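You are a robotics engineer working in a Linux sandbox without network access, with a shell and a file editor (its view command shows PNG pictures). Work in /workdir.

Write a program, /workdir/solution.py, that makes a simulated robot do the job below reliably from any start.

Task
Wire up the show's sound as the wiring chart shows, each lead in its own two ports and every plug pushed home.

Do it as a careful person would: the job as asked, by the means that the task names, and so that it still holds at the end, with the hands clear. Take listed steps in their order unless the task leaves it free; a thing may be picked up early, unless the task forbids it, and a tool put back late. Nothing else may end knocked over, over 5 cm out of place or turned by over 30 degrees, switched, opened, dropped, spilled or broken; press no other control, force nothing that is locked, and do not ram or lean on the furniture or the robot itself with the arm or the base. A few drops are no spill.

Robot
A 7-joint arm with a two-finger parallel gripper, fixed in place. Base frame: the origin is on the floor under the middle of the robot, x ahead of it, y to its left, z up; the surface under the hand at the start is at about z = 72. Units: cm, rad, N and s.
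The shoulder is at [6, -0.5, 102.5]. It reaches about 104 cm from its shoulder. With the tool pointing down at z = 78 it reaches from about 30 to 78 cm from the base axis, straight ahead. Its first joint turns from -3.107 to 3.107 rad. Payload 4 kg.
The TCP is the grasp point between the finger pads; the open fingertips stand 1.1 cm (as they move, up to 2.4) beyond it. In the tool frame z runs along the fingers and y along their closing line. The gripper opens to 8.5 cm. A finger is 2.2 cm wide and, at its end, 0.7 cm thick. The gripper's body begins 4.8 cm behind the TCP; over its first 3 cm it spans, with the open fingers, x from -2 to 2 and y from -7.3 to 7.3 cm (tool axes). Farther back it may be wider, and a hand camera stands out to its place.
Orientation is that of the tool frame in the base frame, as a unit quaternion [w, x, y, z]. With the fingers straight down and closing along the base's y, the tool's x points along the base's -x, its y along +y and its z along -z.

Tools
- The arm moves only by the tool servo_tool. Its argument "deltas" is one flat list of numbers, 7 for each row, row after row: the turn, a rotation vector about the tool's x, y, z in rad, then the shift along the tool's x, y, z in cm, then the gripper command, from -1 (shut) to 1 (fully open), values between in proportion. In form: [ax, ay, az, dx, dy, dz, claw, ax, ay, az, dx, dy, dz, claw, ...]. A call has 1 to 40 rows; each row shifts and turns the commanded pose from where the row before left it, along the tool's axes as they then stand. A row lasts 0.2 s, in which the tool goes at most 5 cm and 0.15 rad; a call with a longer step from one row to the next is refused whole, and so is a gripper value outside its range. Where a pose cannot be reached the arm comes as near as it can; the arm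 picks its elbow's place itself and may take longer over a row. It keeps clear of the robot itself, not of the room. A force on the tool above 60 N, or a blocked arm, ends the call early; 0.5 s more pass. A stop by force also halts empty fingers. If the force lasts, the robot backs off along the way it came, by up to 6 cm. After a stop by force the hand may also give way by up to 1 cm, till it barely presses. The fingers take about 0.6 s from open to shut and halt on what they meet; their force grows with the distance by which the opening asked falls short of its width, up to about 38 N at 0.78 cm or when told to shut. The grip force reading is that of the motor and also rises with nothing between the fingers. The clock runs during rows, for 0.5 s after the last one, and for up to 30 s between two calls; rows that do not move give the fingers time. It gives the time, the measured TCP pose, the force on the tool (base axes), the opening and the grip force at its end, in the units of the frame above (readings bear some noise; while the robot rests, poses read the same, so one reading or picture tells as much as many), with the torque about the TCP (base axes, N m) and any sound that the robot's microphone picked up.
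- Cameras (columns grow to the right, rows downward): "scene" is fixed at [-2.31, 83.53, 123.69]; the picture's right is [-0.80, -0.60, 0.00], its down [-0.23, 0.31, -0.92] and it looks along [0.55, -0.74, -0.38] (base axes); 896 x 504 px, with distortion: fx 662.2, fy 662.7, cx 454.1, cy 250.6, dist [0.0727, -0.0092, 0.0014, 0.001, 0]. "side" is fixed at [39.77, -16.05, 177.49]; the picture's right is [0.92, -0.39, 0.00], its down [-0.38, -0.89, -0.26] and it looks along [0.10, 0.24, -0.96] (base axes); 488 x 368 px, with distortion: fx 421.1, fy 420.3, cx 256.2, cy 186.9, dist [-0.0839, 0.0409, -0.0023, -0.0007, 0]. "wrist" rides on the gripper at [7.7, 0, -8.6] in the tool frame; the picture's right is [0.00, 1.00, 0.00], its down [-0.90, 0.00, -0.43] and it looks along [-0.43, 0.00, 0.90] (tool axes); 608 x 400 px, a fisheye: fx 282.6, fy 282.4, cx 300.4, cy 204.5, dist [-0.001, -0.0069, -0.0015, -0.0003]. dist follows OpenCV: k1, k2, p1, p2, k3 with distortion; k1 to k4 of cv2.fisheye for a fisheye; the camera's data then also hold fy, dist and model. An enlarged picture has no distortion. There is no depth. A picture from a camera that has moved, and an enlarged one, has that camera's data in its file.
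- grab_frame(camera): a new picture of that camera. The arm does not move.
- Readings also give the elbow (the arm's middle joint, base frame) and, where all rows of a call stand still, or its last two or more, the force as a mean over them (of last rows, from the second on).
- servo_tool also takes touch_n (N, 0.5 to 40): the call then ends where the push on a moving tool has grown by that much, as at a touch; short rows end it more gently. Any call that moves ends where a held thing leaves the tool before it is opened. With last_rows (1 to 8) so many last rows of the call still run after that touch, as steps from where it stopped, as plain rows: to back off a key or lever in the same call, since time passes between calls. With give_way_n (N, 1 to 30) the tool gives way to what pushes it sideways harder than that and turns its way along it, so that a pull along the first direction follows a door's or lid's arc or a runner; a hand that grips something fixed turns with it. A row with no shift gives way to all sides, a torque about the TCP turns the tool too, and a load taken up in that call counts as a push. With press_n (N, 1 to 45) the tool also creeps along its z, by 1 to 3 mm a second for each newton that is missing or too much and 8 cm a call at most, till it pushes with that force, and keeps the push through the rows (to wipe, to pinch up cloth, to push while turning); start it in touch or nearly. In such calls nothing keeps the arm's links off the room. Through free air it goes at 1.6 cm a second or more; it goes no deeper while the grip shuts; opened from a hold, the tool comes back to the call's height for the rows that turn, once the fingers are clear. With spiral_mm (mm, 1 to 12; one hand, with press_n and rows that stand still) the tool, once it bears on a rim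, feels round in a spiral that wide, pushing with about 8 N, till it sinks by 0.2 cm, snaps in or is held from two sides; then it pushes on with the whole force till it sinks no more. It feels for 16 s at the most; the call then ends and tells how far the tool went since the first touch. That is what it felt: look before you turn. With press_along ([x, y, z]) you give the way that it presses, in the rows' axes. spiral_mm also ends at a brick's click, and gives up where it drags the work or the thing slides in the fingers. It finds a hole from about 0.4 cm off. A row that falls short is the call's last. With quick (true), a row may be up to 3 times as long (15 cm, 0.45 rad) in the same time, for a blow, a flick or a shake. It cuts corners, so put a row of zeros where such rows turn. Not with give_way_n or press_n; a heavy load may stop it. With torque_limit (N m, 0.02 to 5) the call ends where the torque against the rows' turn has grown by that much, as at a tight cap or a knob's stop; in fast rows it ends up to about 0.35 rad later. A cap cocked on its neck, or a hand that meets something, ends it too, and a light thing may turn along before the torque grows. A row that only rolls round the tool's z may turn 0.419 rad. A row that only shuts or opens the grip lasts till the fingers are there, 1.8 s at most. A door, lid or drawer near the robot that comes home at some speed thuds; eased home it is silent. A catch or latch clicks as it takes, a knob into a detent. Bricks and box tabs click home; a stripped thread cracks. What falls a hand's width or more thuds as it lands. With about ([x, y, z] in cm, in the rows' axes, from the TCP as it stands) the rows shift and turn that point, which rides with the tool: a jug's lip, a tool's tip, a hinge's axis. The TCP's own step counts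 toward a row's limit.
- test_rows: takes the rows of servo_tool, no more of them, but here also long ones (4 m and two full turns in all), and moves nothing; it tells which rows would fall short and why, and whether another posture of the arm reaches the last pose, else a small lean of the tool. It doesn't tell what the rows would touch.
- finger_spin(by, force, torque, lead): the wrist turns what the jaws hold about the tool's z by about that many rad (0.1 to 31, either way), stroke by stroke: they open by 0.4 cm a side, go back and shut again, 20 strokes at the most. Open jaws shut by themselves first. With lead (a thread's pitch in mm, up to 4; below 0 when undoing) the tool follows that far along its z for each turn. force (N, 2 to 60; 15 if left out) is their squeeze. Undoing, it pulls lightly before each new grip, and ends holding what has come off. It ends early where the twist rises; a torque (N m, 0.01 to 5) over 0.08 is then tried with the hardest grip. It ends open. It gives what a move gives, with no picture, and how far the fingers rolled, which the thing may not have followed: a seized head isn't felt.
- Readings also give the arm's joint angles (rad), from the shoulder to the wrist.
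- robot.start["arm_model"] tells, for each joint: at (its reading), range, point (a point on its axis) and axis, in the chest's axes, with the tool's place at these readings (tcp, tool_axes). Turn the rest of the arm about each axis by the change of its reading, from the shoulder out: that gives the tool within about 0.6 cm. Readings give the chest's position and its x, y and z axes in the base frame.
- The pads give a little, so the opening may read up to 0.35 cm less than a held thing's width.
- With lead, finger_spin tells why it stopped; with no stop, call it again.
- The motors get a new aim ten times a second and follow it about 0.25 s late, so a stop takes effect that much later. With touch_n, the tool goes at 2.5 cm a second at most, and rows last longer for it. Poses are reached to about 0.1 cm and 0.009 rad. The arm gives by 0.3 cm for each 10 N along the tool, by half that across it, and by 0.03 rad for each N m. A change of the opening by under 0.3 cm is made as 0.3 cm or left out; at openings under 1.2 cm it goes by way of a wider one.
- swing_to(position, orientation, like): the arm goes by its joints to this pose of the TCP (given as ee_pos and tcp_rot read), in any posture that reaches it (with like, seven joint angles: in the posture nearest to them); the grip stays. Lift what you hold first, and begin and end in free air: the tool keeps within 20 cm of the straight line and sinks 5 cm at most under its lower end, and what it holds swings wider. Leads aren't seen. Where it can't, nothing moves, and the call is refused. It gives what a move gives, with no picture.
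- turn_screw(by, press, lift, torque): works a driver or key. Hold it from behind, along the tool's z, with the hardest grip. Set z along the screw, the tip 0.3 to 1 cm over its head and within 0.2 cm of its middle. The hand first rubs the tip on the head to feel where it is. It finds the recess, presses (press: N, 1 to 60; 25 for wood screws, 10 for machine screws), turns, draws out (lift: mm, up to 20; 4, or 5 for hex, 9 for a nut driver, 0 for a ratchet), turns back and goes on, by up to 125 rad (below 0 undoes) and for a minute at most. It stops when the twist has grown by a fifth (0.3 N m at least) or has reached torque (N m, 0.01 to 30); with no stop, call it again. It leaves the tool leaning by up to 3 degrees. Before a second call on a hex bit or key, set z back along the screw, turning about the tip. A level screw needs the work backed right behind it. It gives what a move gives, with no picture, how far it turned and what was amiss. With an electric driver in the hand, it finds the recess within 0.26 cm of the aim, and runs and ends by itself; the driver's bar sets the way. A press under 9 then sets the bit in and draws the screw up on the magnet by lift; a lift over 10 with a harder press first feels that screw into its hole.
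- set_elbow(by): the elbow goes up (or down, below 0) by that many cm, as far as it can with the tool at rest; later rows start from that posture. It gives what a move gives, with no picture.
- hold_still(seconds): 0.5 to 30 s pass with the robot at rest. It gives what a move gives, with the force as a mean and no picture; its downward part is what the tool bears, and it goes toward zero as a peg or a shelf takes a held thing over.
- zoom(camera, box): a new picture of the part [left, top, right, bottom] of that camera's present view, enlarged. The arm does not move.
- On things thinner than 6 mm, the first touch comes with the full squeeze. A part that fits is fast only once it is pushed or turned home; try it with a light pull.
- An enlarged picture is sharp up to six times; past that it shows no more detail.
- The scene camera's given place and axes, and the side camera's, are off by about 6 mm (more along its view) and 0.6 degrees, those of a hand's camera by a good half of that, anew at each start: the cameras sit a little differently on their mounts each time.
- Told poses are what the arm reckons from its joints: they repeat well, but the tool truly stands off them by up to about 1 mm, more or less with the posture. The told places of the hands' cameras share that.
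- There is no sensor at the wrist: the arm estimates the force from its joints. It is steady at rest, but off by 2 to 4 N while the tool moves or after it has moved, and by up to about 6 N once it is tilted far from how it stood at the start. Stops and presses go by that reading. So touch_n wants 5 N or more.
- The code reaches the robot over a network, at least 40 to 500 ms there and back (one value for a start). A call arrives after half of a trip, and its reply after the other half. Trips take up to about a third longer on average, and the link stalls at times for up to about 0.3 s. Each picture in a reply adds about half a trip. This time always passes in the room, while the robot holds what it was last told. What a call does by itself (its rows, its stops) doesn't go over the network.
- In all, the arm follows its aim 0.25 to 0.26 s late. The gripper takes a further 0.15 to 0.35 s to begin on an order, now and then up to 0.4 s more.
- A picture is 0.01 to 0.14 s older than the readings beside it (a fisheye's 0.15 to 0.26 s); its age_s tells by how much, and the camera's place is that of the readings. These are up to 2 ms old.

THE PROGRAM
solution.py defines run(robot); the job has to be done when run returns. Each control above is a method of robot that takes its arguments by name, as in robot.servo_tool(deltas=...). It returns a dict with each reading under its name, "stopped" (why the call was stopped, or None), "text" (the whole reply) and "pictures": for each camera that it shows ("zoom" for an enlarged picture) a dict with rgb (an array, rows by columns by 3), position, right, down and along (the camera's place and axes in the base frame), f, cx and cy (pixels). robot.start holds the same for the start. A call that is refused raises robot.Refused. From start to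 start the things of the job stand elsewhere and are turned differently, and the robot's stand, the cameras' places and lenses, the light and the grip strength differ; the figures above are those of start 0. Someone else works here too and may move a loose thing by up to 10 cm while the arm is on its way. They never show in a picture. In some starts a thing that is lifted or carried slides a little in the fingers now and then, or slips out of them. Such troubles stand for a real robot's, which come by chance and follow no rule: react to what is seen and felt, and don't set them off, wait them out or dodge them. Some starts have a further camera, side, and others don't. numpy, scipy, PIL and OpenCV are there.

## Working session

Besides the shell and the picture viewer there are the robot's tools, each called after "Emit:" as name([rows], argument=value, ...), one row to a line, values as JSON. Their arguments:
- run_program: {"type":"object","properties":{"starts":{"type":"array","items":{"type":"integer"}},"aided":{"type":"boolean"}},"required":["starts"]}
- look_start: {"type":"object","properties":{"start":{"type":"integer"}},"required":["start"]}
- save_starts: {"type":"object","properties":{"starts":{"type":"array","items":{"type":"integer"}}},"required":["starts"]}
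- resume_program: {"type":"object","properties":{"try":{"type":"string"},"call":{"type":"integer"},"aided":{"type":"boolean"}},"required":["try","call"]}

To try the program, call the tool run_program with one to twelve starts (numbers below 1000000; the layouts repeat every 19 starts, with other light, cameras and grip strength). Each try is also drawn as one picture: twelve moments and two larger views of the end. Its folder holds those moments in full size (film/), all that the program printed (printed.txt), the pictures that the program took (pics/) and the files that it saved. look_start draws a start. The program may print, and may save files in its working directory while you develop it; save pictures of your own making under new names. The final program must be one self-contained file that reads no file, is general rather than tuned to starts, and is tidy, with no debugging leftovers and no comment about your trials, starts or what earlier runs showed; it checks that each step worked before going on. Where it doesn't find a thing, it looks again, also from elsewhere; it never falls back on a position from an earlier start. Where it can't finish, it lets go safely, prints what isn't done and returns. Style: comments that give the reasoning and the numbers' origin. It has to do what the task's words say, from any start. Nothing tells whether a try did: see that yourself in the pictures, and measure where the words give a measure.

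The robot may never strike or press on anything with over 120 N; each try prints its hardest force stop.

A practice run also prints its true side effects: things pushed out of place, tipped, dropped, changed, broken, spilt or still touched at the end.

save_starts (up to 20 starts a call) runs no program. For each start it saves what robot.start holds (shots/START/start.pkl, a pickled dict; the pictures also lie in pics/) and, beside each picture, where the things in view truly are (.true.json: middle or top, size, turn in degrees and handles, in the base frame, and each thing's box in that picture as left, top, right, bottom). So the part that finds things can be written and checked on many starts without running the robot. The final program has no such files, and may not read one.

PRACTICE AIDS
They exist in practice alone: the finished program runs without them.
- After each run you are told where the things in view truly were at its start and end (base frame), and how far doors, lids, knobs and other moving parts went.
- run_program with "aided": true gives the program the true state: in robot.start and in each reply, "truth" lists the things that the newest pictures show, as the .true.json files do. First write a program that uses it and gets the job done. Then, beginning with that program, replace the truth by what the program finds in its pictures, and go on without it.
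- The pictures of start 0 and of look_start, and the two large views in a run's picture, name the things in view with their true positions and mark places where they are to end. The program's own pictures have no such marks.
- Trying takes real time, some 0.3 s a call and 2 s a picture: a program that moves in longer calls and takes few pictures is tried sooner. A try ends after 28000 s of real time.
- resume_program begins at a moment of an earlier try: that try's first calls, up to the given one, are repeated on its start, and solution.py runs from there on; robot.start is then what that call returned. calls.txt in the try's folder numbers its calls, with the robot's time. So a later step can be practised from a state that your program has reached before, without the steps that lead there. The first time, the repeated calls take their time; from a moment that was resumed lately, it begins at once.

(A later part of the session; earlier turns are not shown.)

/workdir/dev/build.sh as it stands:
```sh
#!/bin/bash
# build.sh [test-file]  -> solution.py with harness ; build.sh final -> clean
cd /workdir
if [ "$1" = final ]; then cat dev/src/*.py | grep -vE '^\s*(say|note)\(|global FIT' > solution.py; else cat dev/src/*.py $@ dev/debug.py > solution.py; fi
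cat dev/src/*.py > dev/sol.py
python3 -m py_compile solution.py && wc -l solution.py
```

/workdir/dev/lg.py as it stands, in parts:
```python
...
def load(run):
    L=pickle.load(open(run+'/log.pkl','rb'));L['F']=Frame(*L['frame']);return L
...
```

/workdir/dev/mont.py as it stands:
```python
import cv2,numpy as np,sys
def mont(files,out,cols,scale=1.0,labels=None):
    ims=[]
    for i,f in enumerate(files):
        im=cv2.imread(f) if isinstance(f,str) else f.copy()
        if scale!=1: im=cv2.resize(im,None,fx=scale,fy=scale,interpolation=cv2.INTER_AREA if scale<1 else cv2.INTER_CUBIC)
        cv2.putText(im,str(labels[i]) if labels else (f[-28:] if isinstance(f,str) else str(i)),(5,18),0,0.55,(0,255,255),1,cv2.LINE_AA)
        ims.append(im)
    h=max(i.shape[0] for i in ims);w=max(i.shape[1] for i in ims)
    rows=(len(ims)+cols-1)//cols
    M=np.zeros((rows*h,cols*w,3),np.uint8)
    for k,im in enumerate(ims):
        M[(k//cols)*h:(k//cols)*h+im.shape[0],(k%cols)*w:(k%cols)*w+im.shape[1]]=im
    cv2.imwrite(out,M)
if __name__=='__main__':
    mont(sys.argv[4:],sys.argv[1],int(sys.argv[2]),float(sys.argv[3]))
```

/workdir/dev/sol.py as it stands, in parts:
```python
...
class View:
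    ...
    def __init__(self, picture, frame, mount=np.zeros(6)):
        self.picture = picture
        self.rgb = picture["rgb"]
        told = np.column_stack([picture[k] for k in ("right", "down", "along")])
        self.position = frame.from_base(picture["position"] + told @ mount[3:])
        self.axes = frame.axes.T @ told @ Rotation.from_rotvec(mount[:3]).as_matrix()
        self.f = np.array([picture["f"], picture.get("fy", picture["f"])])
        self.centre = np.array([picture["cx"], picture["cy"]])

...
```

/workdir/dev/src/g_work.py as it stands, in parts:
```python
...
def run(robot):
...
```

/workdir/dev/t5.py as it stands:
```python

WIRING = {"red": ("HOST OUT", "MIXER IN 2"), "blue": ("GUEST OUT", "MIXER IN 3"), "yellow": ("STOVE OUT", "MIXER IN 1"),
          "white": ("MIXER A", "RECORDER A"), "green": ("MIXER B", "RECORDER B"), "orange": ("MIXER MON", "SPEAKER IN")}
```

```bash
cd /workdir && cat > dev/noses.py <<'E'
"""noses.py out run... : the noses in the last seat picture of each port, for each run"""
import sys,glob,cv2,json,numpy as np
rows=[]
for r in sys.argv[2:]:
    fs=sorted(glob.glob(f'runs/{r}/pics/*_zoom.png'),key=lambda f:int(f.split('/')[-1].split('_')[0]))[::-1]
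    picks=[]
    for f in fs:
        j=json.load(open(f.replace('.png','.json')))
        if picks and np.linalg.norm(np.array(j['position'])-picks[-1][1]['position'])<1.5: print(r,'re-push at port',13-len(picks)); continue
        picks.append((f,j))
        if len(picks)==12:break
    picks=picks[::-1]
    y=np.array(picks[4][1]['position'])-picks[8][1]['position'];y[2]=0;y/=np.linalg.norm(y);x=np.cross(y,[0,0,1])
    mid=np.array(picks[6][1]['position'])+6*x-[0,0,24]
    row=[]
    for (f,j),yy in zip(picks,(36,28,20,11.8,7.4,3,-3,-7.4,-11.8,-20.3,-25.1,-35.7)):
        d=mid+(yy+3)*y-np.array(j['position']);d=np.array([j['right'],j['down'],j['along']])@d
        c=d[:2]/d[2]*j['f']+[j['cx'],j['cy']];s=j['f']/d[2]
        im=cv2.getRectSubPix(cv2.imread(f),(int(2.3*s),int(1.7*s)),(float(c[0]),float(c[1])+0.15*s))
        row.append(cv2.resize(im,(136,100),interpolation=cv2.INTER_AREA))
    row=np.hstack(row);cv2.putText(row,r[-3:],(2,96),0,0.5,(0,255,255),1,cv2.LINE_AA)
    rows.append(row)
cv2.imwrite(sys.argv[1],np.vstack(rows))
E
python3 dev/noses.py dev/chk/n1.png $(cd runs; ls -d 061_*)
```

```text
061_start403 re-push at port 5
```

View /workdir/dev/chk/n1.png

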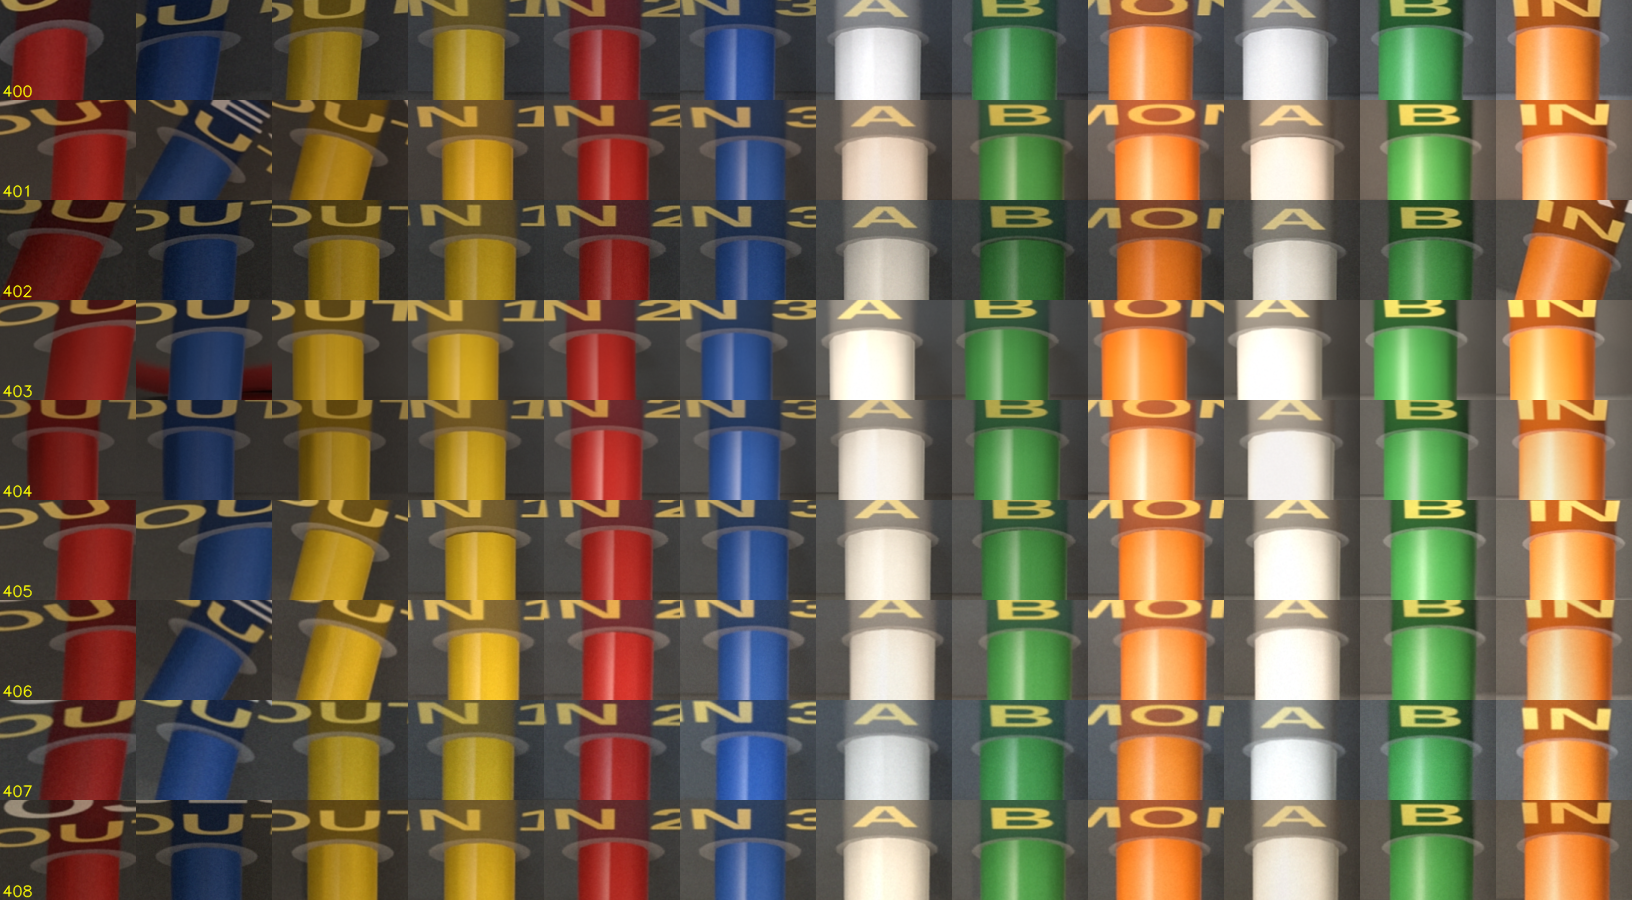

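```bash
cd /workdir && cat > dev/zlist.py <<'E'
import sys,glob,json,numpy as np
r=sys.argv[1]
fs=sorted(glob.glob(f'runs/{r}/pics/*_zoom.json'),key=lambda f:int(f.split('/')[-1].split('_')[0]))
L=[l.split() for l in open(f'runs/{r}/calls.txt')]
zc=[l for l in L if l[-1]=='zoom']
for f,l in zip(fs,zc):
    j=json.load(open(f));p=j['position']
    if p[2]<float(sys.argv[2]):print(f.split('/')[-1][:3],'call',l[0],l[1],p,j['f'])
E
python3 dev/zlist.py 061_start403 92
```

```text
087 call 74 96.8 [1.51, -42.04, 88.16] 887.8
128 call 109 147.4 [71.09, -42.77, 87.8] 1130.2
166 call 142 195.1 [46.76, -43.66, 88.28] 1142.0
200 call 173 238.8 [66.25, -42.86, 88.47] 1132.1
234 call 204 283.0 [15.36, -42.1, 88.17] 890.2
296 call 261 374.0 [20.17, -41.35, 88.4] 882.4
335 call 297 426.1 [59.23, -43.76, 88.37] 1154.1
340 call 302 448.5 [59.11, -43.64, 88.41] 1159.2
387 call 345 532.1 [59.19, -42.97, 88.57] 1134.1
392 call 350 554.5 [59.13, -42.96, 88.6] 1137.0
453 call 408 663.1 [59.24, -42.87, 88.43] 1132.1
508 call 461 758.9 [50.98, -43.62, 88.42] 1155.1
540 call 491 801.5 [32.01, -42.18, 88.28] 893.3
575 call 525 854.3 [27.44, -41.39, 88.79] 901.3
578 call 528 858.0 [27.55, -41.73, 88.34] 883.6
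611 call 560 903.7 [42.34, -42.8, 88.57] 1134.1
643 call 591 949.9 [36.35, -41.26, 88.4] 878.8
```

```bash
cd /workdir && P=runs/061_start403/pics; python3 dev/mont.py dev/chk/o4.png 5 0.55 $P/335_zoom.png $P/340_zoom.png $P/387_zoom.png $P/392_zoom.png $P/453_zoom.png; sed -n 295,312p runs/061_start403/calls.txt; sed -n 343,358p runs/061_start403/calls.txt;  sed -n 406,414p runs/061_start403/calls.txt
```

```text
295 424.6 s servo_tool
296 426.0 s servo_tool
297 426.1 s zoom
298 427.9 s servo_tool
299 445.3 s servo_tool
300 447.0 s servo_tool
301 448.4 s servo_tool
302 448.5 s zoom
303 450.3 s servo_tool
304 467.7 s servo_tool
305 469.3 s servo_tool
306 470.7 s servo_tool
307 470.8 s test_rows
308 475.3 s servo_tool
309 476.7 s servo_tool
310 477.9 s servo_tool
311 479.7 s servo_tool
312 479.9 s test_rows
343 530.6 s servo_tool
344 532.0 s servo_tool
345 532.1 s zoom
346 533.9 s servo_tool
347 551.3 s servo_tool
348 553.0 s servo_tool
349 554.4 s servo_tool
350 554.5 s zoom
351 556.4 s servo_tool
352 573.8 s servo_tool
353 575.4 s servo_tool
354 576.8 s servo_tool
355 577.0 s test_rows
356 581.6 s servo_tool
357 583.0 s servo_tool
358 584.2 s servo_tool
406 658.7 s test_rows
407 663.0 s servo_tool
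408 663.1 s zoom
409 664.9 s servo_tool
410 682.5 s servo_tool
411 683.9 s servo_tool
412 685.5 s servo_tool
413 685.8 s test_rows
414 687.7 s servo_tool
```

View /workdir/dev/chk/o4.png

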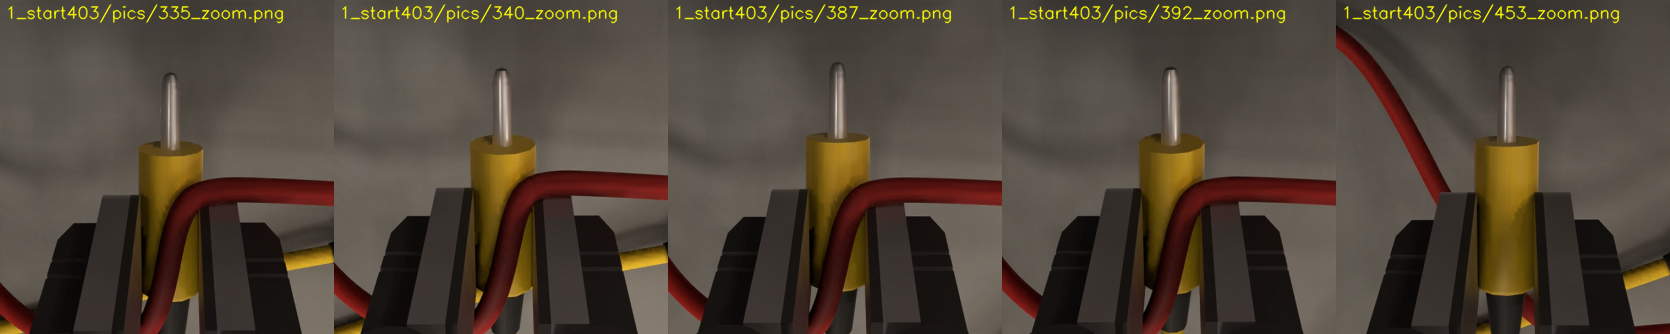

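```bash
cd /workdir && dev/build.sh dev/t5.py
```

```text
2082 solution.py
```

Emit:
run_program(starts=[403,400,406])

```text
start 403: the program ran to its end; ended at 799 s after 555 calls; force stops 0; side effects: none; picture: runs/062_start403/film.png
truly, at the start (base frame, cm): red lead middle [53.0, -37.8, 72.4]; red plug middle [38.8, -34.0, 72.6], turned -51.0 degrees; red plug middle [37.9, -37.7, 72.6], turned 72.0 degrees; blue lead middle [60.3, -21.2, 72.3]; blue plug middle [45.5, -24.4, 72.6], turned 101.0 degrees; blue plug middle [46.8, -28.0, 72.6], turned 63.0 degrees; yellow lead middle [66.2, -32.8, 72.3]; yellow plug middle [51.2, -34.9, 72.6], turned -74.0 degrees; yellow plug middle [52.2, -38.5, 72.6], turned 62.0 degrees; white lead middle [19.3, -24.0, 72.3]; white plug middle [34.2, -20.0, 72.7], turned 99.0 degrees; white plug middle [35.3, -23.6, 72.7], turned -69.0 degrees; green lead middle [10.7, -38.4, 72.4]; green plug middle [26.6, -38.5, 72.7], turned 91.0 degrees; green plug middle [26.0, -41.9, 72.7], turned 84.0 degrees; orange lead middle [7.1, -35.9, 72.7]
truly, at the end (base frame, cm): red lead middle [65.5, -38.0, 74.3]; red plug middle [75.5, -42.3, 76.0], turned 180.0 degrees; red plug middle [46.9, -42.3, 76.0], turned 1.0 degrees; blue lead middle [55.3, -30.3, 73.9]; blue plug middle [67.5, -42.3, 76.0], turned 178.0 degrees; blue plug middle [42.5, -42.3, 76.0], turned 1.0 degrees; yellow lead middle [53.2, -27.8, 73.9]; yellow plug middle [51.3, -42.3, 76.0], turned 1.0 degrees; yellow plug middle [59.5, -42.3, 76.0], turned 3.0 degrees; white lead middle [27.4, -29.2, 73.9]; white plug middle [19.2, -43.1, 76.0], turned -179.0 degrees; white plug middle [36.5, -43.1, 76.0], turned -10.0 degrees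; green lead middle [19.7, -32.8, 73.7]; green plug middle [14.4, -43.1, 76.0], turned -1.0 degrees; green plug middle [32.1, -43.1, 76.0], turned -5.0 degrees; orange lead middle [13.5, -33.2, 74.1]
All six leads are plugged in as the chart shows.

start 400: the program ran to its end; ended at 1209 s after 720 calls; force stops 0; side effects: none; picture: runs/062_start400/film.png
truly, at the start (base frame, cm): red lead middle [45.2, 68.8, 72.5]; red plug middle [37.6, 55.4, 72.6], turned -108.0 degrees; red plug middle [39.4, 55.7, 72.6], turned -140.0 degrees; blue lead middle [28.6, 58.6, 72.2]; blue plug middle [34.4, 44.7, 72.6], turned -150.0 degrees; blue plug middle [37.7, 46.6, 72.6], turned -150.0 degrees; yellow lead middle [42.7, 60.3, 72.3]; yellow plug middle [47.4, 45.9, 72.6], turned 30.0 degrees; yellow plug middle [50.7, 47.4, 72.6], turned 179.0 degrees; white lead middle [34.5, 18.8, 72.3]; white plug middle [29.9, 34.0, 72.7], turned 173.0 degrees; white plug middle [33.6, 34.6, 72.7], turned 16.0 degrees; green lead middle [45.7, 12.6, 72.4]; green plug middle [48.5, 28.4, 72.7], turned 172.0 degrees; green plug middle [51.9, 26.8, 72.7], turned 166.0 degrees; orange lead middle [44.0, 19.0, 72.3]
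truly, at the end (base frame, cm): red lead middle [41.4, 61.0, 74.5]; red plug middle [52.3, 75.5, 76.0], turned -90.0 degrees; red plug middle [52.3, 46.9, 76.0], turned 99.0 degrees; blue lead middle [40.4, 55.2, 73.8]; blue plug middle [52.3, 67.5, 76.0], turned -90.0 degrees; blue plug middle [52.3, 42.5, 76.0], turned -105.0 degrees; yellow lead middle [38.1, 54.9, 73.6]; yellow plug middle [52.3, 59.5, 76.0], turned -92.0 degrees; yellow plug middle [52.3, 51.3, 76.0], turned -93.0 degrees; white lead middle [39.0, 27.8, 73.8]; white plug middle [53.1, 19.2, 76.0], turned 86.0 degrees; white plug middle [53.1, 36.5, 76.0], turned 89.0 degrees; green lead middle [43.8, 18.1, 73.8]; green plug middle [53.1, 14.4, 76.0], turned 89.0 degrees; green plug middle [53.1, 32.1, 76.0], turned 90.0 degrees; orange lead middle [44.2, 13.7, 74.1]
A step did not work: a finger came down on something.
A step did not work: it found no way there; nothing moved.
All six leads are plugged in as the chart shows.

start 406: the program ran to its end; ended at 914 s after 635 calls; force stops 0; side effects: none; picture: runs/062_start406/film.png
truly, at the start (base frame, cm): red lead middle [64.3, -28.2, 72.3]; red plug middle [49.1, -28.2, 72.6], turned -38.0 degrees; red plug middle [49.6, -32.0, 72.6], turned 75.0 degrees; blue lead middle [77.1, -16.4, 71.8]; blue plug middle [62.8, -21.2, 72.6], turned 117.0 degrees; blue plug middle [64.5, -24.6, 72.6], turned 117.0 degrees; yellow lead middle [71.9, -34.4, 72.3]; yellow plug middle [56.8, -36.1, 72.6], turned -68.0 degrees; yellow plug middle [57.7, -39.8, 72.6], turned 69.0 degrees; white lead middle [21.7, -21.5, 72.5]; white plug middle [37.4, -18.2, 72.7], turned -82.0 degrees; white plug middle [37.4, -21.7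, 72.7], turned -85.0 degrees; green lead middle [15.1, -41.1, 72.3]; green plug middle [29.9, -37.8, 72.7], turned 102.0 degrees; green plug middle [31.2, -41.4, 72.7], turned -66.0 degrees; orange lead middle [24.9, -25.0, 72.4]
truly, at the end (base frame, cm): red lead middle [66.2, -31.0, 74.1]; red plug middle [80.5, -42.3, 76.0], turned 180.0 degrees; red plug middle [51.9, -42.3, 76.0], turned 177.0 degrees; blue lead middle [60.1, -30.4, 73.9]; blue plug middle [72.5, -42.3, 76.0], turned -180.0 degrees; blue plug middle [47.5, -42.3, 76.0], turned 178.0 degrees; yellow lead middle [59.2, -28.2, 73.6]; yellow plug middle [64.5, -42.3, 76.0], turned 12.0 degrees; yellow plug middle [56.3, -42.3, 76.0], turned 120.0 degrees; white lead middle [32.7, -28.0, 73.8]; white plug middle [41.5, -43.1, 76.0], turned -7.0 degrees; white plug middle [24.2, -43.1, 76.0], turned -3.0 degrees; green lead middle [28.1, -29.2, 73.6]; green plug middle [19.4, -43.1, 76.0], turned -178.0 degrees; green plug middle [37.1, -43.1, 76.0], turned -172.0 degrees; orange lead middle [20.5, -30.3, 73.6]
All six leads are plugged in as the chart shows.
```

```bash
cd /workdir && cp dev/final_v3.py solution.py; grep -E "^GRASP|^HOLD|press_n|^GAP|^AGAIN|^NOSNAP|^TROUBLE" runs/062_start403/debug.txt | sed 's/q=\[[^]]*\]//; s/stopped in row.*//' | cut -c1-220 | head -60; echo; grep -B12 -A8 "^TROUBLE it found" runs/062_start400/debug.txt | cut -c1-260; grep -c "^AGAIN" runs/062_start40*/debug.txt
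```

```text
GRASP orange SPEAKER IN [-15.91 -21.2 ] [-15.76 -21.68   0.48] [109.83  13.     6.  ] 2.4 cost 0.44
HOLD 0.7873489 change 0.09 tilt 13.38 [2.1  0.   0.32]
  #76 servo t=103/136 [ -2.05 -35.76   3.82] [ 0.  9. 15.] F[-11.   1.   3.] o=1.44  {'press_n': 32, 'spiral_mm': 3} the tool went since the first touch: [0.02, -2.08, 0.0] | heard: snap | 
GAP SPEAKER IN 0.0 0.79847336
GRASP red HOST OUT [-9.44 -0.71] [-9.32 -0.23  0.35] [-103.48   17.      0.  ] 2.2 cost 0.51
HOLD 0.665666 change 0.08 tilt 17.15 [1.79 0.   0.29]
  #111 servo t=154/219 [-1.34 36.07  3.55] [ 0.  6. 18.] F[-15.  -1.   3.] o=1.20  {'press_n': 32, 'spiral_mm': 3} the tool went since the first touch: [0.14, -1.82, -0.17] | heard: snap | 
GAP HOST OUT 0.02 0.7466841
GRASP red MIXER IN 2 [-5.57  0.29] [-5.52  0.79  0.47] [-95.01  13.     6.  ] 2.2 cost 1.22
HOLD 0.6459735 change 0.13 tilt 14.24 [1.82 0.   0.42]
  #142 servo t=199/283 [-1.63  7.29  3.84] [-0.  4. -2.] F[-14.  -1.   3.] o=1.16  {'press_n': 32, 'spiral_mm': 3} the tool went since the first touch: [0.06, -1.53, -0.06] | heard: snap | 
GAP MIXER IN 2 0.0 0.7836427
GRASP blue GUEST OUT [-19.11   6.  ] [-19.27   6.47   0.35] [-70.51  17.     0.  ] 2.2 cost 0.18
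HOLD 0.6151798 change 0.1 tilt 17.19 [1.83 0.   0.33]
  #173 servo t=243/347 [-1.09 27.95  3.47] [0. 7. 3.] F[-17.  -1.   3.] o=1.20  {'press_n': 32, 'spiral_mm': 3} the tool went since the first touch: [0.07, -2.11, -0.2] | heard: snap | 
GAP GUEST OUT 0.0 0.7314864
GRASP green RECORDER B [ -4.93 -15.14] [ -4.97 -15.64   0.58] [83.19 13.   -9.  ] 2.4 cost 0.73
HOLD 0.7581469 change 0.07 tilt 13.75 [1.95 0.   0.27]
  #205 servo t=291/429 [ -1.66 -25.18   3.89] [ 0.  3. -4.] F[-12.   1.   3.] o=1.40  {'press_n': 32, 'spiral_mm': 3} the tool went since the first touch: [0.01, -2.58, 0.19] | heard: snap | 
GAP RECORDER B -0.04 0.75991994
GRASP white RECORDER A [-23.16  -6.34] [-23.03  -6.82   0.45] [106.93  17.     3.  ] 2.4 cost 0.17
HOLD 0.76954615 change 0.05 tilt 17.29 [1.9  0.   0.24]
  #263 servo t=385/555 [ -1.69 -20.41   3.76] [ 0.  6. -5.] F[-13.   1.   4.] o=1.44  {'press_n': 32, 'spiral_mm': 3} the tool went since the first touch: [0.05, -2.52, 0.26] | heard: snap | 
GAP RECORDER A 0.0 0.8366786
GRASP yellow STOVE OUT [-5.24 12.65] [-5.34 13.14  0.47] [-77.41  13.     6.  ] 2.2 cost 0.68
HOLD 0.67521095 change 0.1 tilt 12.97 [1.86 0.   0.35]
  #298 servo t=434/630 [-1.68 19.91  3.79] [-0.  2. -2.] F[-14.  -1.   3.] o=1.20  {'press_n': 32, 'spiral_mm': 3} the tool went since the first touch: [0.09, -1.62, -0.09] | heard: snap | 
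GAP STOVE OUT 0.0 0.8030692
GRASP yellow MIXER IN 1 [-8.97 12.76] [-9.09 13.24  0.47] [-74.7  13.    6. ] 2.2 cost 0.96
HOLD 0.7284377 change 0.07 tilt 13.62 [1.87 0.   0.47]
  #330 servo t=480/721 [-1.73 11.71  3.91] [ 0.  3. -2.] F[-12.  -1.   3.] o=1.20  {'press_n': 32, 'spiral_mm': 3} the tool went since the first touch: [0.08, -1.22, -0.13] | heard: snap | 
GAP MIXER IN 1 0.02 0.8289833
GRASP green MIXER B [-11.97 -16.1 ] [-11.9  -16.59   0.35] [97.55 17.    0.  ] 2.4 cost 0.0
HOLD 0.7405349 change 0.09 tilt 17.43 [2.02 0.   0.29]
  #387 servo t=568/836 [-1.74 -7.51  3.85] [ 0.  7. -1.] F[-13.   1.   4.] o=1.44  {'press_n': 32, 'spiral_mm': 3} the tool went since the first touch: [0.09, -2.48, 0.15] | heard: snap | 
GAP MIXER B 0.02 0.7157524
GRASP blue MIXER IN 3 [-19.19   8.65] [-19.24   9.15   0.35] [-84.  17.   0.] 2.2 cost 0.44
HOLD 0.7083781 change 0.07 tilt 17.98 [1.82 0.   0.35]
  #444 servo t=659/958 [-1.5   2.88  3.59] [-0.  8. -1.] F[-14.   0.   3.] o=1.20  {'press_n': 32, 'spiral_mm': 3} the tool went since the first touch: [0.05, -1.74, -0.07] | heard: snap | 
GAP MIXER IN 3 0.02 0.74207896
GRASP white MIXER A [-19.4   -5.79] [-19.25  -6.27   0.35] [107.24  17.     0.  ] 2.4 cost 0.0
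HOLD 0.7000916 change 0.01 tilt 17.53 [1.87 0.   0.2 ]
  #475 servo t=704/1042 [-1.44 -3.1   3.87] [ 0.  7. -1.] F[-13.   1.   3.] o=1.44  {'press_n': 32, 'spiral_mm': 3} the tool went since the first touch: [0.06, -2.61, 0.33] | heard: snap | 
GAP MIXER A 0.0 0.8639309
GRASP orange MIXER MON [-20.42 -15.63] [-20.26 -15.89   0.41] [129.75  20.     0.  ] 2.4 cost 0.88
HOLD 0.79480636 change 0.32 tilt 17.92 [1.89 0.   0.18]
HOLD 0.79627305 change 0.04 tilt 17.67 [1.9  0.   0.23]
  #513 servo t=763/1166 [ -1.52 -11.9    3.56] [ 0.  7. -1.] F[-13.   1.   3.] o=1.40  {'press_n': 32, 'spiral_mm': 3} the tool went since the first touch: [0.07, -2.56, -0.01] | heard: snap | 
GAP MIXER MON 0.02 0.81794333
GAP HOST OUT 0.02 0.7724498
GAP GUEST OUT 0.02 0.7461575
GAP STOVE OUT 0.02 0.808594
GAP MIXER IN 1 0.0 0.81731683
GAP MIXER IN 2 0.02 0.78912276
GAP MIXER IN 3 0.0 0.7300102
GAP MIXER A 0.0 0.85907227
GAP MIXER B 0.0 0.67930275
GAP MIXER MON 0.0 0.8197478
GAP RECORDER A 0.0 0.84683204
GAP RECORDER B -0.04 0.7552648

  #574 servo t=990/1252 [-18.2   22.16   0.03] [72. -0. -0.] F[-2. -1.  1.] o=1.15 q=[ 1.   1.2 -0.3  0.8  0.3  1.2 -0. ]  
  #576 servo t=994/1262 [-22.26  21.11   0.21] [162.   0.  -0.] F[ 1. -0. -0.] o=1.20 q=[ 0.9  1.2 -0.6  0.9  0.6  1.2  1.3] {'touch_n': 15} 
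  #577 servo t=995/1264 [-22.25  21.11   0.24] [162.   0.  -0.] F[ 0. -0. -0.] o=2.08 q=[ 0.9  1.2 -0.6  0.9  0.6  1.2  1.3]  
  #578 servo t=997/1269 [-22.23  21.19   7.21] [162.   0.  -0.] F[ 1. -1. -1.] o=2.04 q=[ 1.   1.1 -0.6  0.9  0.6  1.3  1.4]  
  #579 servo t=1006/1274 [-22.3   21.23  25.99] [162.   0.  -0.] F[ 0. -0. -2.] o=2.04 q=[ 1.1  1.  -0.6  0.4  0.5  1.8  1.5] {'touch_n': 12} 
  #580 test: would fall short: row 3, 4, 5, 6, 7, 8, 9, 10 (row 3: joint 4 at its end (1 is at the shoulder); short by 0.5 cm and 0.105 rad; another posture of the arm reaches the last pose)
  #581 test: would fall short: row 3, 4, 5, 6, 7, 8, 9, 10 (row 3: joint 4 at its end (1 is at the shoulder); short by 0.5 cm and 0.105 rad; another posture of the arm reaches the last pose)
  #582 test: would fall short: row 4, 5, 6, 7, 8, 9, 10, 11 (row 4: joint 4 at its end (1 is at the shoulder); short by 0.5 cm and 0.105 rad; another posture of the arm reaches the last pose)
  #583 test: would fall short: row 4, 5, 6, 7, 8, 9, 10, 11 (row 4: joint 4 at its end (1 is at the shoulder); short by 0.5 cm and 0.105 rad; another posture of the arm reaches the last pose)
  #584 servo t=1008/1277 [-22.29  21.23  26.02] [162.   0.  -0.] F[ 0. -1. -1.] o=2.08 q=[ 1.1  1.  -0.6  0.4  0.5  1.8  1.5]  
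  #586 servo t=1012/1280 [-28.62  -0.6   42.16] [65. 58. -0.] F[-0. -0. -3.] o=2.04 q=[-0.2 -0.6 -0.6  2.2 -1.3  0.8  1.3]  
  #587 swing t=1016/1283 [-28.61  -0.72  41.95] [65. 58.  0.] F[-1.  0. -1.] o=2.04 q=[ 1.1 -0.4 -0.   2.3 -0.2  0.2  0.2]  
TROUBLE it found no way there; nothing moved
  #589 servo t=1020/1286 [-20.05 -31.07  25.43] [ 0. 10.  0.] F[ 1. -0. -1.] o=2.04 q=[ 0.2 -0.1 -0.2  2.2  0.   0.9 -0.4]  
  #590 zoom
  #592 servo t=1024/1289 [-20.15  -2.12  25.5 ] [ 0. 10.  0.] F[ 0.  0. -1.] o=2.04 q=[ 0.7  0.4 -0.5  1.6  0.4  1.1 -1.3]  
  #593 zoom
  #595 servo t=1028/1292 [-24.14  24.11  26.03] [ 0. 10. 15.] F[-1.  0. -1.] o=2.04 q=[ 1.1  0.7 -0.4  1.   0.4  1.1 -1.5]  
  #596 servo t=1029/1293 [-24.13  24.22  25.81] [-0. 10. 15.] F[-0.  0. -1.] o=2.04 q=[ 1.1  0.7 -0.4  1.   0.4  1.1 -1.5]  
  #597 zoom
SCAN r(-20.5 20.5 -97 0.99) w(-19.5 -7.3 94 1.00)
runs/062_start400/debug.txt:0
runs/062_start403/debug.txt:0
runs/062_start406/debug.txt:0
```

```bash
cd /workdir && dev/build.sh final && cmp solution.py dev/final_v3.py && echo same
```

```text
2014 solution.py
same
```

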